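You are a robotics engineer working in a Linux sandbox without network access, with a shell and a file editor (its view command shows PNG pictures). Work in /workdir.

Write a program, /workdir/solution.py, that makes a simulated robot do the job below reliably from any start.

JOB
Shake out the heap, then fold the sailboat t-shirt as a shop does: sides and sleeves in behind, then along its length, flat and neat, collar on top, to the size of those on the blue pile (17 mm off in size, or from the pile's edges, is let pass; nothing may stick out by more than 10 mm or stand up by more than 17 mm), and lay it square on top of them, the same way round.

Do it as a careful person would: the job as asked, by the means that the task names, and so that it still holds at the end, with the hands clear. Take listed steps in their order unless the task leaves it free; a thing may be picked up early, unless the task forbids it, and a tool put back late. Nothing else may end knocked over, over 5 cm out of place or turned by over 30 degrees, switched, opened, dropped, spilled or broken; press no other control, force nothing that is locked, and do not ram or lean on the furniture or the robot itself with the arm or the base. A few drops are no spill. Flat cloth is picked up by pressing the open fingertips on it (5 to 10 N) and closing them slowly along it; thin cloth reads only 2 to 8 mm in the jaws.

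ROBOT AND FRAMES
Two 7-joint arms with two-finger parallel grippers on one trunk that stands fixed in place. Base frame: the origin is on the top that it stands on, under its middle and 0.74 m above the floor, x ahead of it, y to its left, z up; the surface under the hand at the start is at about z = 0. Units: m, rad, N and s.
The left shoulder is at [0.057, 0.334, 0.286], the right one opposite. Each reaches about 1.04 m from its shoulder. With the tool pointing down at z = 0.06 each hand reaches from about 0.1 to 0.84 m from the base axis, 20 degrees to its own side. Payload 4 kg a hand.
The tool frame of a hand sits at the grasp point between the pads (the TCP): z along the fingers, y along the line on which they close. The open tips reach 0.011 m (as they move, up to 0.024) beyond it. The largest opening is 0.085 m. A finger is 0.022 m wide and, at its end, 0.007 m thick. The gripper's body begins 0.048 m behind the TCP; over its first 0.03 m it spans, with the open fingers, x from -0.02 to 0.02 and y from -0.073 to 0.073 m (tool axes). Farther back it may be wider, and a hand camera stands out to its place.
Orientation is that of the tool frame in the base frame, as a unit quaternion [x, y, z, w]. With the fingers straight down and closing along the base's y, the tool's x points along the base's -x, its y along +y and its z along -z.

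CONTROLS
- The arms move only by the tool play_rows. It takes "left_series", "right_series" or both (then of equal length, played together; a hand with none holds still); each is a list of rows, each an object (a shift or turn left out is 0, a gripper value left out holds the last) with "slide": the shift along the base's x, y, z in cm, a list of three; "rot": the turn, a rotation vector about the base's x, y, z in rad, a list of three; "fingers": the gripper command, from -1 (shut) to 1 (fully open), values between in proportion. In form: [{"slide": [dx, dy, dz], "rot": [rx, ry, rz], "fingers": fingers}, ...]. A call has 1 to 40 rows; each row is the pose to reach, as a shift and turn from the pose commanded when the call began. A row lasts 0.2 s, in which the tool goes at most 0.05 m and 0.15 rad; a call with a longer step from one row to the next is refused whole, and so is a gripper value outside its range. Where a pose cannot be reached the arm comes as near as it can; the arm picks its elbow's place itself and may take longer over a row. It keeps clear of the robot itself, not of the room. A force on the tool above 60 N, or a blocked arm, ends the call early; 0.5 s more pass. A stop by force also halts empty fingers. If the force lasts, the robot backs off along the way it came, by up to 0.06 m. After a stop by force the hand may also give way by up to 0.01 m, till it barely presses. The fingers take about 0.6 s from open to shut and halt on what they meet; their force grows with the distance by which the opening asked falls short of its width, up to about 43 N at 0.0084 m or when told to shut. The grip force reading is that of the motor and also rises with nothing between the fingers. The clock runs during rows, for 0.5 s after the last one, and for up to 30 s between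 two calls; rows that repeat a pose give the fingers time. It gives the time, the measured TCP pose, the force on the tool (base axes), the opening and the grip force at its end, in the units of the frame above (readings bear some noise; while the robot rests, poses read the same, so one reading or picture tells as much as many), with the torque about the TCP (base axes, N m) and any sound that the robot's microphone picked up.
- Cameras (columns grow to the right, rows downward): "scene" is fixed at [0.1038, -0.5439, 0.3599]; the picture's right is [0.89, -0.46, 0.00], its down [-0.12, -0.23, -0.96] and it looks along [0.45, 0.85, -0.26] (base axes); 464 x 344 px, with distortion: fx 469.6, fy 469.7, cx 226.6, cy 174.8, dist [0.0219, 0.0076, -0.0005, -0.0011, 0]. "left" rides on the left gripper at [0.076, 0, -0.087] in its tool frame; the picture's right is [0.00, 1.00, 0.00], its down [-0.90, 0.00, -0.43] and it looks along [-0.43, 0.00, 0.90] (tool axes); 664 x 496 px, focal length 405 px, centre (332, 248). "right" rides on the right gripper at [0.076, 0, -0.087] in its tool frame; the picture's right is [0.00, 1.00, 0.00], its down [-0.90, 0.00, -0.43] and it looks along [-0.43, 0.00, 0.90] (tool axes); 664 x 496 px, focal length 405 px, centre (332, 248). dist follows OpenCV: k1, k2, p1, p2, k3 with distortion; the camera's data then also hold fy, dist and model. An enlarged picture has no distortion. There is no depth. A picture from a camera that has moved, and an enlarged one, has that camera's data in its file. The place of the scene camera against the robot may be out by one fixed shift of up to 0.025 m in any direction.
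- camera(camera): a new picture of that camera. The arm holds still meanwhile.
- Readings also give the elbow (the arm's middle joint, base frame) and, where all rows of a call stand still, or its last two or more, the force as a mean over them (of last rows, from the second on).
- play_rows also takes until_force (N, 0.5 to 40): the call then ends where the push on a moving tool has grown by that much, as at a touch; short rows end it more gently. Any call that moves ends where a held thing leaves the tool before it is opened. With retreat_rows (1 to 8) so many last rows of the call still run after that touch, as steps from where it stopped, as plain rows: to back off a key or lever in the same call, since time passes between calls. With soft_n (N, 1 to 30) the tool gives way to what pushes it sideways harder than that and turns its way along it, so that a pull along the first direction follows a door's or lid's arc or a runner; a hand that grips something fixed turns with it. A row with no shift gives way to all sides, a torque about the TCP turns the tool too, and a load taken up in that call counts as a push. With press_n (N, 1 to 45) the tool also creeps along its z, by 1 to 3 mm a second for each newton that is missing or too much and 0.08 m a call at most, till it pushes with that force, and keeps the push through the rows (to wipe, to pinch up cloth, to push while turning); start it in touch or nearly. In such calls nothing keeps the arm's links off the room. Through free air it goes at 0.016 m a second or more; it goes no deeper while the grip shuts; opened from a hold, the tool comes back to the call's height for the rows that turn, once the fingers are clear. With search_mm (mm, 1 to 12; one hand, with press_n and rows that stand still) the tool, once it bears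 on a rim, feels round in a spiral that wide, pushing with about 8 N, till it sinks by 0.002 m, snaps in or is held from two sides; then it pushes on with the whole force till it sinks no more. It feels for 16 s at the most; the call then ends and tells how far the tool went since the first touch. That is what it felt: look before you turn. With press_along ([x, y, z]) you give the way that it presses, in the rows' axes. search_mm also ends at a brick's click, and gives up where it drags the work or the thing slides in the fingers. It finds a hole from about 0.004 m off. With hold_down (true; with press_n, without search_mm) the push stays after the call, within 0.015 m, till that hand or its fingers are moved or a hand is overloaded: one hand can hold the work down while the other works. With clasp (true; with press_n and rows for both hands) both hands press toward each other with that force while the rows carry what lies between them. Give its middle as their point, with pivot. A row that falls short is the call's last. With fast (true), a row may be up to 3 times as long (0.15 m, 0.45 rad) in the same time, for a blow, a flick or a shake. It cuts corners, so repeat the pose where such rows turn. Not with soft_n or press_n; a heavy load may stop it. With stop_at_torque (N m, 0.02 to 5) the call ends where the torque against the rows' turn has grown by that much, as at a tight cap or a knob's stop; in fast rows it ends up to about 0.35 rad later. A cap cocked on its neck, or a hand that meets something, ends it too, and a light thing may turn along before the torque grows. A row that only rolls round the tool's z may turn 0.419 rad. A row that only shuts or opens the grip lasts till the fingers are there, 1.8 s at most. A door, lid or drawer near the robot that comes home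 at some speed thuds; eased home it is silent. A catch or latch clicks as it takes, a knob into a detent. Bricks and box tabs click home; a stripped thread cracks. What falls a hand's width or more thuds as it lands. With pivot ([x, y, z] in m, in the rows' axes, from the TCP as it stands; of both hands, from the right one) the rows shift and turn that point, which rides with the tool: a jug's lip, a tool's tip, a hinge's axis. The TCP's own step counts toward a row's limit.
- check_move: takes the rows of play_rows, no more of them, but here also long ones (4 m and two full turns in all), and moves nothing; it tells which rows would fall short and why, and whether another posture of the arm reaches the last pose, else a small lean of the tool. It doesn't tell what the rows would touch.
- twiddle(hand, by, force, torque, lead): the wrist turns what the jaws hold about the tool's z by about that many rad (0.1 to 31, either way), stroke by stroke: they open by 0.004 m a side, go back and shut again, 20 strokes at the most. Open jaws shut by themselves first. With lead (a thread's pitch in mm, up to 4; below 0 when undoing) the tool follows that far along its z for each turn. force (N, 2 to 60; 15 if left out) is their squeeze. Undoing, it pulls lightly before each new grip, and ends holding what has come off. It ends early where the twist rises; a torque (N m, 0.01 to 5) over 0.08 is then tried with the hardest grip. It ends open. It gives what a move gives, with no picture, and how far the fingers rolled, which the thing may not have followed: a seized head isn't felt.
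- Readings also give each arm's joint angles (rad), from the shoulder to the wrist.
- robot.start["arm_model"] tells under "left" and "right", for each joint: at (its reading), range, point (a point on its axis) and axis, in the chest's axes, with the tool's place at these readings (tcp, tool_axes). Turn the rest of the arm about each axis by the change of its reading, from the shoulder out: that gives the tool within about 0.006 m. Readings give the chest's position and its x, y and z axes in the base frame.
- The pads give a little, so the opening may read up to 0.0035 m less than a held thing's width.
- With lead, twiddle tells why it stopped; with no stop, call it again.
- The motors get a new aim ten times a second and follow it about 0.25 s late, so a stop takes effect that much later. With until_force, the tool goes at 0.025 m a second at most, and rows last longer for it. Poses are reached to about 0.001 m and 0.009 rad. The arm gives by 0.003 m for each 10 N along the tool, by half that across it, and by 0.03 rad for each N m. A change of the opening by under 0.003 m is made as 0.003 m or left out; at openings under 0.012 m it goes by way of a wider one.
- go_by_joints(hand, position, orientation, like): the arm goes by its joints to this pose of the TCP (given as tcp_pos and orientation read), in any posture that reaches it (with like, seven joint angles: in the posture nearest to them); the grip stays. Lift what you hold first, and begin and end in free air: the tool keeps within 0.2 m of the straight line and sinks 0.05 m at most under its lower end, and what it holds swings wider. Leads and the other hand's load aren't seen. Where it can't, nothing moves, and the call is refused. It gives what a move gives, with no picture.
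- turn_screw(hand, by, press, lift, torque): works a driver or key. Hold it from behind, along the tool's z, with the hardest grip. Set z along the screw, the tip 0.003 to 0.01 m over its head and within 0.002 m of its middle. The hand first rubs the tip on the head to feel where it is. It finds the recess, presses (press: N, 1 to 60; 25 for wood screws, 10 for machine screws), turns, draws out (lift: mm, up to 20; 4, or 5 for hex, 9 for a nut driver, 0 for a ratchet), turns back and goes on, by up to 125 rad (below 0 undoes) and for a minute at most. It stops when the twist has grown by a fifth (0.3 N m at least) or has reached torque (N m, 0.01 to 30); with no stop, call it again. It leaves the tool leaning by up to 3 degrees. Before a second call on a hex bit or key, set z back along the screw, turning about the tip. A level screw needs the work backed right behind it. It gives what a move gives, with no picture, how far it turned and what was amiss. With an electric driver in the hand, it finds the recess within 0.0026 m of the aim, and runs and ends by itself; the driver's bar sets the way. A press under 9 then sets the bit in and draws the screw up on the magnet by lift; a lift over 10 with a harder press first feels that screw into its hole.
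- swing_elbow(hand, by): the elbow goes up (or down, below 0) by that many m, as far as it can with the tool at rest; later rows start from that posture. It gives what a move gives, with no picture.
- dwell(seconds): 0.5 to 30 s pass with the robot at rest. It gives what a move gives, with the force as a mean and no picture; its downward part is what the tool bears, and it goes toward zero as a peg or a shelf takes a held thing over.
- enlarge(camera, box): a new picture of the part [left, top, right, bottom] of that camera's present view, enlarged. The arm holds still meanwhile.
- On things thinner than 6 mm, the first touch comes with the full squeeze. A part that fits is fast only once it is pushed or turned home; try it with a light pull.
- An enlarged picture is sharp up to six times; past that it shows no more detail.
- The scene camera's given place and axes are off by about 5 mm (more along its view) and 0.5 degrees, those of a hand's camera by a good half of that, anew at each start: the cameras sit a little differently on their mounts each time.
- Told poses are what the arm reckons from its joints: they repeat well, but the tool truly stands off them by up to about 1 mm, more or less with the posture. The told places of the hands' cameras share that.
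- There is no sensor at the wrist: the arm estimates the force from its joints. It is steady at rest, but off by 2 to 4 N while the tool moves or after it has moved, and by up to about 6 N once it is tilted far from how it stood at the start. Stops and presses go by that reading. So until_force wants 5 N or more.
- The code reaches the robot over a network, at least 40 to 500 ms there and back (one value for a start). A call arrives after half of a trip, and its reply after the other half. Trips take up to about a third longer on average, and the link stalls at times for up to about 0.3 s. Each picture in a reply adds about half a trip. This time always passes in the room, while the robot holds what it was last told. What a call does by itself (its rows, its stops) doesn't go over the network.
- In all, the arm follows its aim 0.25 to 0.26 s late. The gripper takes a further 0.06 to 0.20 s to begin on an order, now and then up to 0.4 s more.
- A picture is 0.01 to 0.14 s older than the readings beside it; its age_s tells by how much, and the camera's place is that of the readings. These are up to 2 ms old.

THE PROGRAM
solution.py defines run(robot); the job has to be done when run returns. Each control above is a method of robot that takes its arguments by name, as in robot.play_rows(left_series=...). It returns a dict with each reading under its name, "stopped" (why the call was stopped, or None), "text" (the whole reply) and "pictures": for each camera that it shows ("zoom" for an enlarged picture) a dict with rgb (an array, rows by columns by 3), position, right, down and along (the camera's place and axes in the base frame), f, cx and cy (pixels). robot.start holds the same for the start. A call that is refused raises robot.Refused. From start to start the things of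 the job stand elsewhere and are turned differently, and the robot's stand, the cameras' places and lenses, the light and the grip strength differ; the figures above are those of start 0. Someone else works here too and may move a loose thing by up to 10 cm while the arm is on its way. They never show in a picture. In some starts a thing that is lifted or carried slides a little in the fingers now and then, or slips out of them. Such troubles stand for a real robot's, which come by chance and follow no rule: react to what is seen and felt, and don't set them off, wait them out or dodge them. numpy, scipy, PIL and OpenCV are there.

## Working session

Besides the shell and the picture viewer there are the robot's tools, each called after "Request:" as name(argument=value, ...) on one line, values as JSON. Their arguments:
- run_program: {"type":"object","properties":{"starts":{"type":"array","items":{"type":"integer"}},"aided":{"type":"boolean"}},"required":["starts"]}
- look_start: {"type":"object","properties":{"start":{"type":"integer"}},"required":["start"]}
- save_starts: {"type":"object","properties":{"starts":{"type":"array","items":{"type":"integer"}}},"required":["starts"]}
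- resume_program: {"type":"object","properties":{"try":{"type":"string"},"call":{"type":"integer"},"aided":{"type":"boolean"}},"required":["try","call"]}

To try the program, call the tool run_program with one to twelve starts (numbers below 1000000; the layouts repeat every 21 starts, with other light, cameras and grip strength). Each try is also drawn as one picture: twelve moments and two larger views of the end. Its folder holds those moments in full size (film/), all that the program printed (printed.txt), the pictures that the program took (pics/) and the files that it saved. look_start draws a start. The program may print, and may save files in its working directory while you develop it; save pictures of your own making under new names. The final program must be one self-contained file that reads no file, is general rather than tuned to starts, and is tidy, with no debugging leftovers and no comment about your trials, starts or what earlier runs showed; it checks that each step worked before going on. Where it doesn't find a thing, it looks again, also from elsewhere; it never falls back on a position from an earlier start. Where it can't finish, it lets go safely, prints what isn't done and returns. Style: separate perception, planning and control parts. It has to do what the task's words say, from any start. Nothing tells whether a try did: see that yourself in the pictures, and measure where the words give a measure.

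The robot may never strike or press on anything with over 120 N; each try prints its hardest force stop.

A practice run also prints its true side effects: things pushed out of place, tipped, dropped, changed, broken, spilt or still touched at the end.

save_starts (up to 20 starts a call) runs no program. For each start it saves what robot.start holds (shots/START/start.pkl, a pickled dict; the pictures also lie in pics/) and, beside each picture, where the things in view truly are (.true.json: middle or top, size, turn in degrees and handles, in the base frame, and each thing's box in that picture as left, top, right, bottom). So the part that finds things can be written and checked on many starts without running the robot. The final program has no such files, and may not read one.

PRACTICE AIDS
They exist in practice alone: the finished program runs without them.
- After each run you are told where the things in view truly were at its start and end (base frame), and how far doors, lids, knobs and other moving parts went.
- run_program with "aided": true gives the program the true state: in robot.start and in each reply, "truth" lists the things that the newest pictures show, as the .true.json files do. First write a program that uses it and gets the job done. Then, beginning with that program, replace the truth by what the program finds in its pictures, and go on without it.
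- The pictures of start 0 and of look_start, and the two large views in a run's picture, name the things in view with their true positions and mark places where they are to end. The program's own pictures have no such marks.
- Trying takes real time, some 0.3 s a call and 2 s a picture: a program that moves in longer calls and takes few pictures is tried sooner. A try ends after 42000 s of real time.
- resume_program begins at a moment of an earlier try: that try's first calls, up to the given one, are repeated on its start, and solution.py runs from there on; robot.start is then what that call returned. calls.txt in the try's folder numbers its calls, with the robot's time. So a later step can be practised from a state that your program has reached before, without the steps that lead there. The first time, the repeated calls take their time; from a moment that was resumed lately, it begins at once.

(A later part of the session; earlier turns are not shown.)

```bash
cd /workdir; cat src/e_control.py
```

```text
# ----------------------------------------------------------------------------
# Control
# ----------------------------------------------------------------------------

PRESS, DRAW, PAT = 8.5, 7.0, 10.0
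NEARLY_SHUT, FULL_JAWS = 0.018, 0.016
ELBOW_DRIFT, ELBOW_ROOM = 0.015, 0.08


def tip_drop(opening):
    """How much higher the fingertips stand at this opening than when shut."""
    return 0.057 * (1 - np.sqrt(1 - ((opening / 2 - 0.005) / 0.057) ** 2))


def touching(grip, shift, opening):
    """The pose in which the open fingertips touch the cloth for a grip."""
    return raised(grip + opening * shift, 0.009 * np.linalg.norm(grip[4:]) - tip_drop(opening))


def first(flags):
    """The number of flags before the first that is set."""
    return int(np.argmax(np.r_[flags, True]))


class Arms:
    """Moves the two hands and takes their pictures."""

    def __init__(self, robot, space):
        self.robot, self.space = robot, space
        self.wood = {}
        self.pose = {}
        self.read(robot.start)

    def read(self, reply):
        self.reply = reply
        for hand in HANDS:
            tcp = np.array(reply[f"{hand}_tcp_pos"], float)
            axes = Rotation.from_quat(reply[f"{hand}_orientation"]).as_matrix()
            self.pose[hand] = pose_of(tcp, axes, 0.0)
            roll = reply[f"{hand}_joint angles"][6] * (-1 if hand == "left" else 1)
            self.pose[hand][3] += 2 * np.pi * np.round((roll - Postures(hand, self.pose[hand]).roll[0]) / (2 * np.pi))

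    def jaws(self, hand):
        return self.reply[f"{hand}_gripper_width"]

    def series(self, rows, openings=()):
        """Rows of poses as the robot takes them; openings has a width (or None) for each row."""
        series = {}
        for hand, path in rows.items():
            (tcp,), (axes,) = tool_frames(self.pose[hand])
            tcps, frames = tool_frames(path)
            turns = Rotation.from_matrix(frames @ axes.T).as_rotvec()
            for before, turn in zip(turns, turns[1:]):
                if np.linalg.norm(turn - before) > np.pi:
                    turn -= 2 * np.pi * unit(turn)
            series[f"{hand}_series"] = [{"slide": (100 * (p - tcp)).tolist(), "rot": r.tolist()}
                                        for p, r in zip(tcps, turns)]
            for row, width in zip(series[f"{hand}_series"], openings):
                if width is not None:
                    row["fingers"] = float(np.clip(2 * width / FULL_OPENING - 1, -1, 1))
        return series

    def play(self, rows, openings=(), **options):
        self.read(self.robot.play_rows(**self.series(rows, openings), **options))

    def out_of_reach(self, rows):
        """For each row, whether the robot as it stands would fall short of it."""
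        lists = re.findall(r"fall short: row ([\d, ]+)", self.robot.check_move(**self.series(rows))["text"])
        numbers = [int(number) for number in re.findall(r"\d+", " ".join(lists))]
        return np.isin(np.arange(len(next(iter(rows.values())))) + 1, numbers)

    def shortfalls(self, move):
        """The same for a whole move."""
        for step in (0.06, 0.1, 0.2):
            rows, places = in_steps({hand: np.vstack([self.pose[hand], path]) for hand, path in move.items()}, step, 4 * step)
            if len(places) <= 40:
                break
        return self.out_of_reach({hand: path[:40] for hand, path in rows.items()})

    def near_a_wall(self, rows):
        """For each row, whether an elbow, which the robot lets drift sideways, could by then have come near a wall."""
        near = []
        for hand, path in rows.items():
            arm = Postures(hand, np.vstack([self.pose[hand], path]))
            sideways = left_of(along(arm.azimuth)).T
            offset = (self.reply[f"{hand}_elbow"] - arm.elbow[0])[:2] @ sideways[0]
            drift = np.minimum(ELBOW_DRIFT * np.arange(len(sideways)), 0.2)[:, None]
            near += [self.space.from_walls(arm.elbow[:, :2] + (offset + sign * drift) * sideways) < ELBOW_ROOM for sign in (1, -1)]
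        return np.any(near, axis=0)[1:]

    def raise_elbows(self, tolerance):
        """Swings each elbow up that has sunk away from where the planning takes it to be."""
        for hand in HANDS:
            offset = Postures(hand, self.pose[hand]).elbow[0] - self.reply[f"{hand}_elbow"]
            if np.linalg.norm(offset) > tolerance:
                try:
                    self.read(self.robot.swing_elbow(hand=hand, by=float(max(offset[2], 0.0) + 0.02)))
                except self.robot.Refused:
                    pass

    def follow(self, move, step=0.04, openings=None, regardless=False):
        """Goes along a move from the present poses; openings has a width (or None) for each of its poses.

        Rows that stay out of reach with the elbows raised end the move, unless it is to go on regardless:
        then it is taken up again where a call has ended early.
        """
        rows, places = in_steps({hand: np.vstack([self.pose[hand], path]) for hand, path in move.items()}, step, 0.14)
        widths = [None if openings is None else openings[int(np.ceil(place - 1e-9)) - 1] for place in places]
        done, halted_at = 0, None

        def part(count):
            return {hand: path[done:done + count] for hand, path in rows.items()}

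        while done < len(places):
            if self.near_a_wall(part(4)).any():
                self.raise_elbows(0.03)
            wound = np.max([np.abs(path[:, 3] - path[0, 3]) for path in part(40).values()], axis=0) > 2.5
            count = min(max(first(wound | self.near_a_wall(part(40))), 2), len(places) - done)
            free = count if halted_at == done and regardless else first(self.out_of_reach(part(count)))
            if free < count:
                if free <= 1 and halted_at == done:
                    raise Blocked("the arms cannot go on")
                count = max(free - 1, 0)
                halted_at = done + count
            if count:
                self.play(part(count), widths[done:done + count])
                reached = done + self.rows_reached(part(count), 0.05 if regardless else 0.02)
                if reached < done + count:
                    if not regardless:
                        raise Blocked("a move fell short")
                    self.raise_elbows(0.02)
                    return self.follow({hand: path[reached:] for hand, path in rows.items()}, step, widths[reached:], True)
            done += count
            if halted_at == done:
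                self.raise_elbows(0.02)

    def rows_reached(self, rows, tolerance):
        """How many of the rows just played the hands have got through."""
        stopped = self.reply["stopped"]
        if stopped:
            raise (Slipped if "left the tool" in stopped else Blocked)(f"a move ended early ({stopped})")
        misses = np.max([np.linalg.norm(path[:, :3] - self.pose[hand][:3], axis=1) for hand, path in rows.items()], axis=0)
        if misses.min() > tolerance:
            raise Blocked("a move fell short")
        return len(misses) if misses[-1] < misses.min() + 0.01 else int(misses.argmin()) + 1

    def travel(self, goal, opening, lowest):
        """Brings both empty hands to poses, crossing no lower than lowest."""
        for attempt, margin in enumerate((0.02, 0.03, 0.01, 0.015)):
            self.unwind()
            before = dict(self.pose)
            with contextlib.suppress(Blocked):
                self.cross(goal, opening, lowest, margin, attempt)
                if not self.wound_up():
                    return self.raise_elbows(0.05)
            if attempt == 1 and all(np.linalg.norm(self.pose[hand][:3] - before[hand][:3]) < 0.02 for hand in HANDS):
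                self.get_free()
        raise Blocked("no free way for the arms was found")

    def cross(self, goal, opening, lowest, margin=0.015, attempt=0):
        """One try at travel."""
        ends = np.array([[poses[hand] for hand in HANDS] for poses in (self.pose, goal)])
        clear = ends.copy()
        clear[..., 2] = np.maximum(clear[..., 2], lowest)
        route = self.space.way(*clear, margin, attempt, apart=attempt < 3)
        if route is None:
            raise Blocked("no free way for the arms was found")
        route = np.array([ends[0], *route, ends[1]])
        moving = np.abs(np.diff(route, axis=0)).max((1, 2)) > 0.003
        moving[-1] |= not moving.any()
        self.follow({hand: route[1:][moving, k] for k, hand in enumerate(HANDS)}, 0.045, [opening] * moving.sum())

    def make_ready(self, move, opening, lowest):
        """Brings the hands to the start of a move, and one that has no part in it out of the way."""
        goal = {hand: path[0] for hand, path in move.items()}
        for idle in set(HANDS) - set(move):
            here = [self.pose[idle]] if self.pose[idle][2] > 0.15 else []
            goal[idle] = self.space.aside(OTHER[idle], move[OTHER[idle]], *here)[0]
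        self.travel(goal, opening, lowest)

    def wound_up(self):
        """The hands whose upper arm leans back or is turned far round, which brings the shoulder to its limits."""
        joints = {hand: self.reply[f"{hand}_joint angles"] for hand in HANDS}
        return [hand for hand in HANDS if joints[hand][1] < -0.15 or abs(joints[hand][2]) > 1.7]

    def up_high(self, hand):
        return raised(self.pose[hand], max(0.22 - self.pose[hand][2], 0.0))

    def go_home(self, hand):
        """Takes an arm by its joints to the usual posture, if its hand is high enough for that."""
        arm = Postures(hand, pose([0.42, 0.55 * SHOULDER[hand][1]], 0.3, 0.0))
        if self.pose[hand][2] > 0.13:
            with contextlib.suppress(self.robot.Refused):
                self.read(self.robot.go_by_joints(hand=hand, position=arm.tcp[0].tolist(), like=arm.joints(),
                                                  orientation=Rotation.from_matrix(arm.axes[0]).as_quat().tolist()))

    def unwind(self):
        for hand in self.wound_up():
            with contextlib.suppress(Blocked):
                self.cross({hand: self.up_high(hand), OTHER[hand]: self.space.parks(OTHER[hand])[0]}, FULL_OPENING, 0.14)
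            self.go_home(hand)

    def get_free(self):
        """Where an arm cannot even rise, takes both home by their joints, that one last."""
        stuck = {hand: self.out_of_reach({hand: raised(self.pose[hand][None], 0.03)})[0] for hand in HANDS}
        for hand in sorted(HANDS, key=stuck.get) if any(stuck.values()) else ():
            with contextlib.suppress(Blocked):
                self.follow({hand: self.up_high(hand)[None]}, regardless=True)
            self.go_home(hand)

    def settle(self):
        self.read(self.robot.dwell(seconds=0.5))

    def picture(self, hand, points=None):
        """A View from a hand's camera; with points, enlarged to the part that holds them."""
        if points is None:
            return View(self.robot.camera(camera=hand)["pictures"][hand])
        camera = self.robot.start["pictures"][hand]
        (tcp,), (axes,) = tool_frames(self.pose[hand])
        rays = (points - tcp - axes @ CAMERA_PLACE) @ axes @ CAMERA_AXES.T
        pixels = camera["f"] * rays[:, :2] / rays[:, 2:] + [camera["cx"], camera["cy"]]
        size = np.array(camera["rgb"].shape[1::-1])
        half = size / 2 * min(1.0, np.max((np.ptp(pixels, axis=0) + 16) / size))
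        middle = np.clip((pixels.min(0) + pixels.max(0)) / 2, half, size - half)
        box = [int(round(v)) for v in (*(middle - half), *(middle + half))]
        return View(self.robot.enlarge(camera=hand, box=box)["pictures"]["zoom"])

    def look(self, points, height=0.5, pair=False, lowest=0.08):
        """Views of the points from above: one, or two from places apart."""
        goal, hands = self.space.viewpoints(points, self.pose, height, pair)
        self.travel(goal, FULL_OPENING, lowest)
        self.settle()
        return [self.picture(hand, points).balance(self.wood[hand]) for hand in hands]

    def look_twice(self, points, height, lowest):
        """Two views of the points by one camera, a step apart, to tell heights from."""
        goal, (hand,) = self.space.viewpoints(points, self.pose, height, False)
        self.travel(goal, FULL_OPENING, lowest)
        self.settle()
        earlier = self.picture(hand, points)
        self.travel({**goal, hand: self.space.step_aside(goal, hand)}, FULL_OPENING, lowest)
        self.settle()
        return [view.balance(self.wood[hand]) for view in (earlier, self.picture(hand, points))]

    def touch(self, grips, opening):
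        """Sets the open fingertips on the cloth.

        A grip is the pose in which to shut, and the hand's shift from it for each metre that the jaws are open.
        """
        poses = {hand: touching(*grip, opening) for hand, grip in grips.items()}
        self.follow({hand: np.array([raised(p, 0.015), p]) for hand, p in poses.items()}, 0.045, regardless=True)

    def draw(self, move, pace):
        """Presses the fingertips on the cloth and draws it over the table, as far as the move goes."""
        ends = {hand: np.r_[path[-1, :2], self.pose[hand][2], path[-1, 3:]] for hand, path in move.items()}
        rows, _ = in_steps({hand: np.array([self.pose[hand]] * 7 + [end] * 2) for hand, end in ends.items()}, pace, 0.1)
        self.play(rows, press_n=DRAW, press_along=[0, 0, -1])
        self.follow({hand: raised(self.pose[hand][None], 0.04) for hand in move}, regardless=True)

    def pinch(self, grips, opening, thickness):
        """Presses the fingertips on the cloth and closes them slowly along it; tells whether all hold enough."""
        widths = np.r_[[opening] * 4, np.linspace(opening, NEARLY_SHUT, int((opening - NEARLY_SHUT) / 0.009) + 2)]
        self.play({hand: self.pose[hand] + np.outer(widths - opening, shift) for hand, (_, shift) in grips.items()},
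                  widths, press_n=PRESS, press_along=[0, 0, -1])
        # Shut under the press, the fingers would stall on the table before they grip hard.
        self.play({hand: np.tile(raised(self.pose[hand] - NEARLY_SHUT * shift * [1, 1, 0.5, 0, 0, 0], 0.002), (2, 1))
                   for hand, (_, shift) in grips.items()}, [0.0])
        return all(thickness < self.jaws(hand) < FULL_JAWS for hand in grips)

    def carry(self, move, pace, shake=None):
        """Takes the pinched cloth along a move, shaking it at that knot; tells whether it got to the end.

        Cloth that slips from one hand is taken back by the other or, once past the middle, on to the end.
        """
        def go(knots):
            self.follow({hand: path[knots] for hand, path in move.items()}, pace, regardless=True)

        count = len(next(iter(move.values())))
        try:
            if shake:
                go(slice(1, shake + 1))
                self.shake(left_of(unit(self.pose["left"][:2] - self.pose["right"][:2])))
            go(slice((shake or 0) + 1, None))
            return True
        except Slipped:
            here = int(np.argmin(sum(np.linalg.norm(path[:, :3] - self.pose[hand][:3], axis=1) for hand, path in move.items())))
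            onward = here >= count // 2
            with contextlib.suppress(Slipped):
                go(slice(min(here + 1, count - 1), None) if onward else slice(max(here - 1, 0), None, -1))
            return onward

    def shake(self, direction):
        swing = np.outer([1, 1, -1, -1, 1, 1, -1, -1, 0, 0], np.r_[0.04 * direction, 0, 0, 0, 0])
        rows = {hand: self.pose[hand] + swing for hand in HANDS}
        self.play(rows, fast=True)
        self.rows_reached(rows, 0.05)

    def pat(self, move):
        """Presses with the fingertips at the end of a move, and goes back to its start."""
        self.follow({hand: path[1:] for hand, path in move.items()})
        self.play({hand: np.tile(self.pose[hand], (3, 1)) for hand in move}, press_n=PAT, press_along=[0, 0, -1])
        self.follow({hand: path[:1] for hand, path in move.items()})

    def release(self, hands, opening=0.03):
        """Opens the fingers, the lower one staying where it is, and draws the hands back along their fingers."""
        rows = {}
        for hand in hands:
            here = self.pose[hand]
            axes = tool_frames(here)[1][0]
            upper = axes[:, 1] * np.clip(axes[2, 1] / 0.3, -1, 1) * (opening - self.jaws(hand)) / 2
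            shifts = [upper / 2, upper, upper - 0.012 * axes[:, 2], upper - 0.03 * axes[:, 2] + 0.004 * UP,
                      upper - 0.03 * axes[:, 2] + 0.025 * UP]
            rows[hand] = here + np.pad(shifts, ((0, 0), (0, 3)))
        self.play(rows, [opening])

    def let_go(self):
        """Sets down whatever the hands hold, and lifts them clear."""
        def to_heights(hands, lowest, highest):
            rises = {hand: np.clip(self.pose[hand][2], lowest, highest) - self.pose[hand][2] for hand in hands}
            if any(rises.values()):
                with contextlib.suppress(Failure, self.robot.Refused):
                    self.follow({hand: raised(self.pose[hand][None], rise) for hand, rise in rises.items()})

        holding = [hand for hand in HANDS if self.jaws(hand) < FULL_JAWS]
        to_heights(holding, -np.inf, 0.09)
        if holding:
            self.play({hand: np.tile(self.pose[hand], (2, 1)) for hand in holding}, [0.04])
        to_heights(HANDS, 0.18, np.inf)
```

```bash
cd /workdir; cat src/d_plan.py
```

```text
# ----------------------------------------------------------------------------
# Planning: the steps
#
# Places on the shirt are (x, y): from its middle line, and up from its hem.
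# ----------------------------------------------------------------------------

BODY_OUTLINE = np.array([[0.161, 0.0], [0.158, 0.25], [0.16, 0.37], [0.125, 0.398], [0.052, 0.437]])
SLEEVE_OUTLINE = np.array([[0.2, 0.25], [0.232, 0.32], [0.19, 0.365]])
ON_TABLE, LAID = 0.004, 0.012
LEVEL = np.zeros(2)
INSET = 0.024
SKEWS = sorted(itertools.product((0.0, 0.7, -0.7, 1.5), repeat=2), key=lambda skews: np.abs(skews).sum())
FOLD_LINE = np.array([-0.015, -0.0095])  # against the pile's side, at hem and chest: the chest is to cover the rest
SKEW_TAKES = 0.008  # how much farther in the fold comes for each radian that the sleeve's grip is skewed
SLEEVE_BELOW_COLLAR = 0.127
# Grips for want of room: skew towards the collar, shift inwards, shift towards the collar, and drawback.
HEM_GRIPS = [(0.0, 0.0, 0.0, 0.0), (-0.6, 0.0, 0.0, 1.8), (0.6, 0.0, 0.0, 5.0), (-0.6, 0.0, 0.025, 6.0), (0.0, 0.0, 0.045, 14.0)]
SLEEVE_GRIPS = [(0.0, 0.0, 0.0, 0.0), (0.6, 0.0, 0.0, 1.8), (-0.6, 0.0, 0.018, 4.0), (0.6, 0.02, 0.0, 12.0),
                (-0.6, 0.02, 0.018, 14.0), (0.6, 0.04, 0.0, 25.0), (-0.6, 0.04, 0.018, 27.0)]
FALLS_SHORT = 0.072  # what the bend and the pinch take off a flap that is folded over
SHOULDER_INSET = 0.031
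PACKET_X, PACKET_INSET = 0.066, 0.026
# Grips at the fold: skew, limit to the sideways lean, share of the usual lean, and drawback.
PACKET_GRIPS = [(0.2, 0.15, 1, 0), (0.37, 0.15, 1, 2), (0.55, 0.15, 1, 6), (0.2, 0.4, 1, 7), (0.2, 0.15, 0.4, 9), (0.45, 0.4, 1, 12)]
PACKET_LEAN, PACKET_END_LEAN = 0.3, 0.4
PACKET_HANG, PACKET_RELEASE = 0.14, 0.018  # the hands' height over the table on the way, and over the pile at the end
PACKET_BEYOND = 0.009  # what the pinch takes off the packet's length until it is let go
NUDGE_AHEAD, NUDGE_SLACK = 0.058, 0.009  # where the fingers press, from the packet's middle; how far they go before it follows


class Lie:
    """An outline round the shirt, the way that leads from the end to open it by, and the height of what it lies on."""

    def __init__(self, outline, way, ground=0.0):
        self.outline, self.way, self.ground = outline, way, ground


class Grip:
    """A pinch across the cloth's edge: where the fingers meet, and the direction that leads off the cloth."""

    def __init__(self, place, outward, lean=0.0, ground=0.0):
        self.place, self.outward = place, outward
        self.pose = pose(place, ground + ON_TABLE, bearing(outward) + np.pi / 2, lean * outward)


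class Step:
    """What the hands do from first touch to lifting off again; Space.fit decides which hand takes which path.

    A step with a shake has it at that knot of its paths, and its fingers close from both sides.
    Otherwise the inner finger stays where it is and the outer one comes to it, so the hand sweeps inwards.
    The pinch may lean sideways by side_lean, and has to catch cloth of at least that thickness;
    with none, the fingertips only press on the cloth and draw it along.
    """

    def __init__(self, grips, paths, opening, pace, shake=None, drawback=0.0, side_lean=0.6, thickness=0.0007):
        self.grips, self.opening, self.pace, self.shake, self.drawback = grips, opening, pace, shake, drawback
        self.side_lean, self.thickness = side_lean, thickness
        self.sweep = 0.05 if shake else 0.5
        self.paths = [np.vstack([path, raised(path[-1], 0.05)]) for path in paths]
        for grip, path in zip(grips, self.paths):
            path[0, :2] += self.sweep * opening * grip.outward

    def pinch(self, grip, start):
        """The pose in which a hand that starts as given has shut, and its shift for each metre that the jaws are open."""
        lean = abs(start[4:] @ grip.outward)
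        return np.r_[grip.place, start[2:]], np.r_[self.sweep * np.cos(lean) * grip.outward, np.sin(lean) / 2, 0, 0, 0]


def ranked(space, steps, wanted=1, limit=np.inf):
    """The best ways, below a limit, to do one of the steps: cost, step, move and each hand's grip."""
    found, known = [], {}
    for step in sorted(steps, key=lambda step: step.drawback):
        bound = found[wanted - 1][0] if len(found) >= wanted else limit
        if step.drawback > bound - 1:
            break
        fits = space.but(side_lean=step.side_lean).fit(step.paths, wanted, bound - step.drawback, known)
        found += [(cost + step.drawback, step, move, {hand: step.grips[k] for hand, k in order.items()})
                  for cost, move, order in fits]
        found.sort(key=lambda option: option[0])
    return found[:wanted]


def least_cost(space, steps, limit):
    return min([limit] + [option[0] for option in ranked(space, steps, 1, limit)])


def ways_to_do(space, steps):
    """The ways to try in turn: the best ones, then those that keep more room."""
    for margin in (space.margin, space.margin + EXTRA_MARGIN):
        options = ranked(space.but(margin=margin), steps, 4)
        yield from (option[1:] for option in options if option[0] < options[0][0] + 20 and not space.is_risky(option[2]))


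def on_shirt(body, x, y):
    return body.at(x, y - body.length / 2)


def carry_over(grips, stations, half, final_turns, lift):
    """Two paths that lift two grips and take them side by side through stations (middle, z, lean) of one direction.

    The first grip ends on the left of that direction; the fingers end closing along it, but for
    final_turns. The first station is knot 8.
    """
    first_middle, first_z, first_lean = stations[0]
    direction = unit(stations[-1][0] - first_middle)
    middle, span = (grips[0].place + grips[1].place) / 2, grips[0].place - grips[1].place
    turn = wrap(bearing(left_of(direction)) - bearing(span))
    paths = []
    for side, grip, final_turn in zip((1, -1), grips, final_turns):
        heading = grip.pose[3]
        change = turn + wrap(2 * (bearing(direction) + np.pi / 2 + final_turn - heading - turn)) / 2
        knots = [grip.pose, pose(grip.place, lift, heading, grip.pose[4:] / 2)]
        for share in np.arange(1, 7) / 7:
            apart = np.linalg.norm(span) / 2 * (1 - share) + half * share
            place = middle + share * (first_middle - middle) + side * apart * along(bearing(span) + share * turn)
            lean = share * first_lean + max(0.0, 0.5 - share) * grip.pose[4:]
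            knots.append(pose(place, lift + (first_z - lift) * share ** 0.5, heading + share * change, lean))
        knots += [pose(place + side * half * left_of(direction), z, heading + change, lean) for place, z, lean in stations]
        paths.append(np.array(knots))
    return paths


def lay_down(grips, half, end, direction, drop, opening, skews=(0.0, 0.0)):
    """Hangs the shirt from two grips, shakes it, and lays it down on a slope that ends at end."""
    run = drop + 0.02
    stations = [(end - 0.62 * run * direction, drop + 0.03, LEVEL)]
    stations += [(end - share * run * direction, LAID + share * (drop - LAID), LEVEL) for share in np.linspace(1, 0, 5)]
    paths = carry_over(grips, stations, half, skews, grips[0].pose[2] + 0.076)
    return Step(grips, paths, opening, 0.045, shake=8, drawback=3 * np.abs(skews).sum())


def hem_lay(corners, print_way, site, skews=(0.0, 0.0)):
    """Takes the shirt by the corners of its hem, so that the print faces print_way, and lays it face down on a site."""
    corners = sorted(corners, key=lambda corner: -corner @ left_of(print_way))
    across = unit(corners[0] - corners[1])
    grips = [Grip(corner, rotated(left_of(across), skew)) for corner, skew in zip(corners, skews)]
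    return lay_down(grips, 0.153, on_shirt(site, 0.0, 0.026), -site.up, 0.44, 0.04, skews)


def fold_over(grip, end, end_z, direction):
    """A path that goes up and down at about 45 degrees, so that the flap does not pull at the rest."""
    share = np.linspace(0, 1, 7)
    start_z, span = grip.pose[2], end - grip.place
    z = start_z + share * (end_z - start_z) + 0.88 * np.linalg.norm(span) * np.minimum(share, 1 - share)
    leans = np.outer(np.clip(1.25 * share, 0, 1), 0.4 * direction - grip.pose[4:]) + grip.pose[4:]
    skew = wrap(bearing(grip.outward) - bearing(-direction))
    return np.column_stack([grip.place + np.outer(share, span), z, grip.pose[3] - 2 * skew * share, leans])


def side_holds(cloth, body, side, deeper):
    """Where to take a side of the shirt: at the corner of the hem, and at the sleeve."""
    out, inset = side * body.right, INSET + deeper
    hem = cloth.inside_edge(on_shirt(body, side * 0.13, 0.06), -body.up, 0.013)
    reach = min(side * body.local(cloth.inside_edge(hem - 0.03 * out, out, 0.0))[0], body.width / 2)
    sleeve = cloth.inside_edge(on_shirt(body, 0.0, body.length - SLEEVE_BELOW_COLLAR), out, inset)
    return body.at(side * (reach - inset), body.local(hem)[1]), sleeve


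def fold_line(pile):
    """How far from the middle line a side is to be folded, at the hem and at the chest."""
    return pile.width / 2 + FOLD_LINE


def second_fold_line(cloth, body, folded, pile):
    """The same for the second side, so that it makes up for most of what the folded one lies off."""
    found = [np.median(cloth.reaches(body, folded, y + np.linspace(-0.03, 0.03, 7))) for y in (-0.16, 0.1)]
    return fold_line(pile) + np.clip(0.7 * (fold_line(pile) - found), -0.012, 0.012)


def side_folds(holds, body, side, line, sleeve_z=0.018):
    """Ways to fold one side in over the back."""
    def variants(hold, choices, half, end_z, skew_takes):
        for skew, inwards, upwards, drawback in choices:
            grip = Grip(hold - inwards * side * body.right + upwards * body.up, rotated(side * body.right, side * skew))
            x, y = body.local(grip.place)
            end = body.at(2 * side * (half + skew_takes * abs(skew)) - x, y)
            yield grip, fold_over(grip, end, end_z, -side * body.right), drawback

    for pair in itertools.product(variants(holds[0], HEM_GRIPS, line[0], LAID, 0.0),
                                  variants(holds[1], SLEEVE_GRIPS, line[1], sleeve_z, SKEW_TAKES)):
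        grips, paths, drawbacks = zip(*pair)
        yield Step(grips, paths, 0.036, 0.025, drawback=sum(drawbacks))


def slides(body, side, distance):
    """Ways to draw the shirt over the table towards its folded side, with the fingertips pressed on that side."""
    for skews in itertools.product((0.0, 0.8, -0.8, 1.57), repeat=2):
        grips = [Grip(on_shirt(body, side * 0.05, y), rotated(side * body.right, skew)) for y, skew in zip((0.05, 0.34), skews)]
        shift = np.r_[side * distance * body.right, 0, 0, 0, 0]
        yield Step(grips, [np.array([grip.pose, grip.pose + shift]) for grip in grips], 0.024, 0.01,
                   drawback=0.3 * np.abs(skews).sum(), thickness=None)


def tucks(cloth, tip, excess, outward):
    """Ways to bring in a tip that sticks out of a folded side by excess."""
    for skew in (0.0, 0.6, -0.6):
        grip = Grip(spot_near(cloth.mask, tip, 0.02), rotated(outward, skew))
        end = grip.place - max(2 * (excess - 0.02), excess + 0.01) * outward
        yield Step([grip], [fold_over(grip, end, 0.018, -outward)], 0.036, 0.02, drawback=3 * abs(skew))


def shoulders(cloth, strip):
    """The corners at the collar end when both sides are folded in, and how far that end has been pushed together."""
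    corners = [corner_of(cloth, 1.7 * side * strip.right + strip.up, 0.0) for side in (1, -1)]
    return corners, strip.length / 2 - strip.local(cloth.outline)[:, 1].max()


def length_folds(corners, slack, strip, pile, deeper=0.0):
    """Ways to fold the collar end over the hem, so that it is as long as the pile."""
    line = strip.length / 2 - pile.length - (FALLS_SHORT + slack) / 2
    for drawback, skew in ((0.0, 0.6), (2.0, 0.3), (5.0, 0.9), (6.0, 0.0)):
        holds = [corner - (SHOULDER_INSET + deeper) * rotated(strip.up, -side * max(skew, 0.55))
                 for corner, side in zip(corners, (1, -1))]
        grips = [Grip(place, rotated(strip.up, -side * skew), 0.1) for place, side in zip(holds, (1, -1))]
        x, y = strip.local(np.array(holds)).T
        ends = strip.at(x - x.mean() / 2, 2 * line - y)
        paths = [fold_over(grip, end, 0.014, -strip.up) for grip, end in zip(grips, ends)]
        yield Step(grips, paths, SHOULDER_INSET + 0.02, 0.03, drawback=drawback)


def fold_holds(cloth, packet, deeper):
    """Where to take the folded shirt: at the fold."""
    return [cloth.inside_edge(packet.at(side * PACKET_X, 0.0), -packet.up, PACKET_INSET + deeper) for side in (1, -1)]


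def stackings(holds, packet, pile):
    """Ways to lift the packet by its fold and draw it onto the pile, on an arc over the pile's collar end."""
    brink = pile.at(0.0, pile.length / 2)
    x, y = packet.local(np.array(holds)).T
    crumpled = min(pile.length - packet.length, 0.02) / 2  # about so much of a difference in length goes as the packet hangs
    ends = pile.at(x, (y + y.mean() - crumpled) / 2 - PACKET_BEYOND)
    far = (brink - ends.mean(0)) @ pile.up
    share = np.linspace(0, 1, 6)
    angles = (1 - share) * np.pi / 2 + share * PACKET_RELEASE / far
    radii = (1 - share) * (PACKET_HANG - pile.height) + share * far
    for (skew, side_lean, lean, drawback), (run_up, haste) in itertools.product(PACKET_GRIPS, ((0.12, 0), (0.05, 2))):
        grips = [Grip(place, rotated(-packet.up, side * skew), lean * PACKET_LEAN) for place, side in zip(holds, (1, -1))]
        tilt = -lean * PACKET_END_LEAN * pile.up
        stations = [(brink + run_up * pile.up, PACKET_HANG, tilt / 2)]
        stations += [(brink - radius * np.cos(angle) * pile.up, pile.height + radius * np.sin(angle), tilt * (1 + part) / 2)
                     for angle, radius, part in zip(angles, radii, share)]
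        paths = carry_over(grips, stations, PACKET_X, (skew, -skew), PACKET_HANG / 2)
        for path, end in zip(paths, ends):
            path[2:, :2] += np.outer(np.minimum(np.arange(1, len(path) - 1) / 7, 1), end - path[-1, :2])
        yield Step(grips, paths, PACKET_INSET + 0.028, 0.03, drawback=drawback + haste, side_lean=side_lean, thickness=0.002)


def strokes(space, way, path, leans):
    """Ways for one open hand, leant back from a way, to follow a path, the best first: cost and move.

    After its second pose the path may touch the pile.
    """
    options = []
    for hand, lean in itertools.product(HANDS, leans):
        paths = np.array([path + np.r_[0, 0, 0, halves * np.pi, -lean * way] for halves in range(-2, 3)])
        room = np.minimum(space.room(hand, paths[:, :2].reshape(-1, 6))[0].reshape(len(paths), -1).min(1),
                          space.but(pile=None).room(hand, paths[:, 2:].reshape(-1, 6))[0].reshape(len(paths), -1).min(1))
        best, room = paths[room.argmax()], room.max()
        if room > -0.02:
            room = min(room, space.aside(hand, best)[1] - ARM_ROOM)
        options.append((shortage(room) + 200 * max(0.0, 0.025 - room) + 8 * abs(lean - leans[0]), {hand: best}))
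    return sorted(options, key=lambda option: option[0])


def nudges(space, stack):
    """Strokes that draw the shirt square on the pile, with the fingertips pressed on the part that is to lead."""
    pile, middle = space.pile, space.pile.at(*stack.offset)
    way = unit(pile.centre - middle)
    start = pose(middle + NUDGE_AHEAD * way, pile.height + 0.003, bearing(way))
    distance = min(np.linalg.norm(stack.offset), 0.026) + NUDGE_SLACK
    end = start + np.r_[distance * way, 0.0, np.clip(-2 * stack.skew, -0.2, 0.2), 0.0, 0.0]
    path = np.array([raised(start, 0.06), start, end, raised(end, 0.04)])
    return [option for option in strokes(space, way, path, (0.0, 0.15, -0.15, 0.3, -0.3, 0.5)) if option[0] < 20]


def pats(places, height):
    """Paths that bring the fingertips down on one or two places."""
    heading = bearing(places[-1] - places[0])
    return [np.array([pose(place, height + rise, heading) for rise in (0.04, 0.0)]) for place in places]


# ----------------------------------------------------------------------------
# Planning: where on the table to work
# ----------------------------------------------------------------------------

def dense(polygon, spacing=0.04):
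    return np.concatenate([np.linspace(a, b, int(np.linalg.norm(b - a) / spacing) + 2)[:-1]
                           for a, b in zip(polygon, np.roll(polygon, -1, 0))])


def mirrored(half):
    return np.vstack([half, (half * [-1, 1])[::-1]])


# Outlines round the flat shirt's middle, each with the clearance it wants and the cost of each metre lacking.
FLAT_SHIRT = [(dense(mirrored(BODY_OUTLINE)) - [0.0, SHIRT_LENGTH / 2], 0.025, 600),
              (mirrored(SLEEVE_OUTLINE) - [0.0, SHIRT_LENGTH / 2], 0.015, 300)]
ROOMY = 32.0  # a site that costs no more is good enough
SLIDE_DRAWBACK = 7.0
STACKED = 0.036  # what the folded shirt adds to the pile's height


def clearance(space, xy):
    """How far points on the table are from its edges, the walls, the pile and the robot."""
    posts = (np.linalg.norm(xy[..., None, :] - POSTS[:, :2], axis=-1) - POSTS[:, 2]).min(-1)
    return np.min([space.pile.distance(xy) - 0.011, space.table.inside(xy), space.from_walls(xy) - 0.01,
                   posts - 0.02, xy[..., 0] - 0.08], axis=0)


def clear_places(space, shapes, angle, most):
    """A few places, well apart, for the origin of shapes (points, clearance wanted, weight), each with its cost."""
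    grid = np.mgrid[0.1:0.85:0.01, -0.6:0.6:0.01].reshape(2, -1).T
    grid = grid[clearance(space, grid) > 0.08]
    frame, cost = Box(LEVEL, angle, 0, 0), np.linalg.norm(grid - HANDY_PLACE, axis=1)
    for points, wanted, weight in shapes:
        cost += weight * np.clip(wanted - clearance(space, grid[:, None] + frame.at(*points.T)).min(1), 0, None)
    places = []
    for k in np.argsort(cost):
        if len(places) == most or cost[k] > cost.min() + 6:
            break
        if all(np.linalg.norm(grid[k] - place) > 0.03 for _, place in places):
            places.append((cost[k], grid[k]))
    return places


def side_task(body, side, pile):
    """The steps to choose from for folding in a side of a shirt that is yet to be seen."""
    return side_folds(on_shirt(body, side * np.array([0.137, 0.19]), np.array([0.013, 0.315])), body, side, fold_line(pile))


def last_tasks(body, pile):
    """The same for folding it along its length, and for taking it to the pile."""
    packet = Box(on_shirt(body, 0.0, 0.085), body.angle + np.pi, pile.width, pile.length)
    return [length_folds([on_shirt(body, side * 0.085, 0.417) for side in (1, -1)], 0.0, body, pile),
            stackings([packet.at(side * PACKET_X, PACKET_INSET - pile.length / 2) for side in (1, -1)], packet, pile)]


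def site_tasks(body, pile):
    """The same for all that is done on a site, from laying the shirt on it."""
    lay = hem_lay([on_shirt(body, side * 0.153, 0.008) for side in (1, -1)], -body.up, body)
    lay.paths = [path[lay.shake:] for path in lay.paths]
    length_fold, stacking = last_tasks(body, pile)
    return [[lay], length_fold, side_task(body, 1, pile), side_task(body, -1, pile), stacking]


def effort(space, tasks, limit=np.inf):
    """How awkward the tasks are for the arms; the count stops at limit."""
    total = 0.0
    for steps in tasks:
        if total < limit:
            total += least_cost(space.but(margin=SITE_MARGIN), steps, limit - total)
    return total


def choose_site(space, least=np.inf, degrees=10, places=4):
    """The cost and the Box of the best place to fold the shirt; no Box if none costs less than least."""
    sites = [(cost, Box(place, angle, SHIRT_WIDTH, SHIRT_LENGTH)) for angle in np.radians(np.arange(0, 360, degrees))
             for cost, place in clear_places(space, FLAT_SHIRT, angle, places)]
    best = None
    for cost, site in sorted(sites, key=lambda item: item[0]):
        if cost + 8 > least:
            break
        cost += effort(space, site_tasks(site, space.pile), least - cost)
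        if cost < least - 0.01:
            least, best = cost, site
    return least, best


def easier_side(space, body):
    return min((-1, 1), key=lambda side: effort(space, [side_task(body, side, space.pile)]))


def slide_distance(space, body, folded):
    """How far to draw the shirt towards its folded side, to give the hands room for the rest."""
    def cost(distance):
        there = body.shifted(folded * distance * body.right)
        tasks = [side_task(there, -folded, space.pile), *last_tasks(there, space.pile)]
        cramped = max(0.0, 0.02 - clearance(space, on_shirt(there, folded * 0.095, np.linspace(0.05, 0.4, 8))).min())
        if distance:
            return SLIDE_DRAWBACK + 600 * cramped + effort(space, [slides(body, folded, distance), *tasks])
        return effort(space, tasks)

    return min((0.0, 0.04, 0.07, 0.1), key=cost)


def pushes(space, shift):
    """Strokes that push the pile along one of its axes."""
    way = unit(shift)
    touch = space.pile.centre - (np.max((space.pile.corners() - space.pile.centre) @ way) + 0.008) * way
    high, low = space.pile.height + 0.045, -0.005
    places = [(touch - 0.03 * way, high), (touch - 0.03 * way, low), (touch + shift / 2, low), (touch + shift, low),
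              (touch + shift - 0.02 * way, low), (touch + shift - 0.02 * way, high)]
    return strokes(space, way, np.array([pose(place, z, bearing(way)) for place, z in places]), (0.3, 0.15, 0.0, 0.5))


def detours(space, heap):
    """Routes of one or two pushes that take the pile aside, past the heap, and later bring it back: cost and shifts."""
    home, steps = space.pile, np.arange(-6, 7) * 0.05
    legs = {}

    def leg_cost(start, shift):
        pile, moved, way = home.shifted(start), home.shifted(start + shift), unit(shift)
        overhang = max(0.0, -space.table.inside(moved.corners()).min())
        if (overhang > 0.05 or space.from_walls(moved.corners()).min() < 0.03 or moved.distance(heap).min() < 0.01
                or (moved.distance(POSTS[:, :2]) - POSTS[:, 2]).min() < 0.025):
            return np.inf
        on_heap = pile.shifted(-0.05 * way).distance(heap).min() < 0
        moved.height += STACKED
        return (2 + 10 * np.linalg.norm(shift) + 100 * overhang + 4 * on_heap
                + pushes(space.but(pile=pile), shift)[0][0] + pushes(space.but(pile=moved), -shift)[0][0])

    for first, second in ((home.right, home.up), (home.up, home.right)):
        for a in steps[steps != 0]:
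            cost = leg_cost(LEVEL, a * first)
            for b in steps if cost < 25 else ():
                route = [a * first, b * second] if b else [a * first]
                key = tuple(np.round(sum(route), 3))
                total = cost + (leg_cost(*route) if b else 0.0)
                if total < legs.get(key, (30,))[0]:
                    legs[key] = total, route
    return list(legs.values())


def choose_route(space, heap):
    """The pushes that make room by taking the pile aside; none if there is room enough."""
    least, route = choose_site(space)[0], []
    for cost, shifts in sorted(detours(space, heap), key=lambda detour: detour[0]) if least > ROOMY else ():
        total, site = choose_site(space.but(pile=space.pile.shifted(sum(shifts))), least - cost, 20, 3)
        if site:
            least, route = cost + total, shifts
    return route


def end_grips(space, mask, ends, ground=0.0):
    """Grips just inside two ends or corners of the cloth; first the slimmer one."""
    cloth = points_of(mask)
    ends = sorted(ends, key=lambda end: np.sum(np.linalg.norm(cloth - end, axis=1) < 0.05))
    across, lifts = left_of(unit(ends[1] - ends[0])), []
    for skews in SKEWS:
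        grips = [Grip(spot_near(mask, end, 0.018), rotated(across, skew), ground=ground) for end, skew in zip(ends, skews)]
        paths = [np.array([grip.pose, raised(grip.pose, 0.08)]) for grip in grips]
        lifts.append(Step(grips, paths, 0.0, 0.0, drawback=2 * np.abs(skews).sum()))
    return ranked(space, lifts)[0][1].grips


def shake_outs(space, grips, site, half, drop):
    """Ways to shake the shirt out and lay it down, so that its trailing edge can then be taken to the site."""
    shapes = [(dense(mirrored(np.array([[0.18, 0.03 - drop], [0.17, -0.08], [0.22, -0.04], [0.22, 0.02]]))), 0.025, 500)]
    now = bearing(grips[0].place - grips[1].place) - np.pi / 2
    for turn in np.radians(np.arange(-150, 151, 15)):
        way = along(now + turn)
        for cost, end in clear_places(space, shapes, now + turn, 3):
            step = lay_down(grips, half, end, way, drop, 0.055)
            following = hem_lay([end - (drop - 0.065) * way + side * 0.15 * left_of(way) for side in (1, -1)], -way, site)
            step.drawback = cost + 0.3 * abs(turn) + least_cost(space, [following], 60)
            yield step


def shaken_lie(step):
    """How the shirt lies after it has been shaken out."""
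    left, right = (path[-1, :2] for path in step.paths)
    way = -left_of(unit(left - right))
    return Lie(Box((left + right) / 2 - 0.12 * way, bearing(way), 0.46, 0.36).corners(), way)
```

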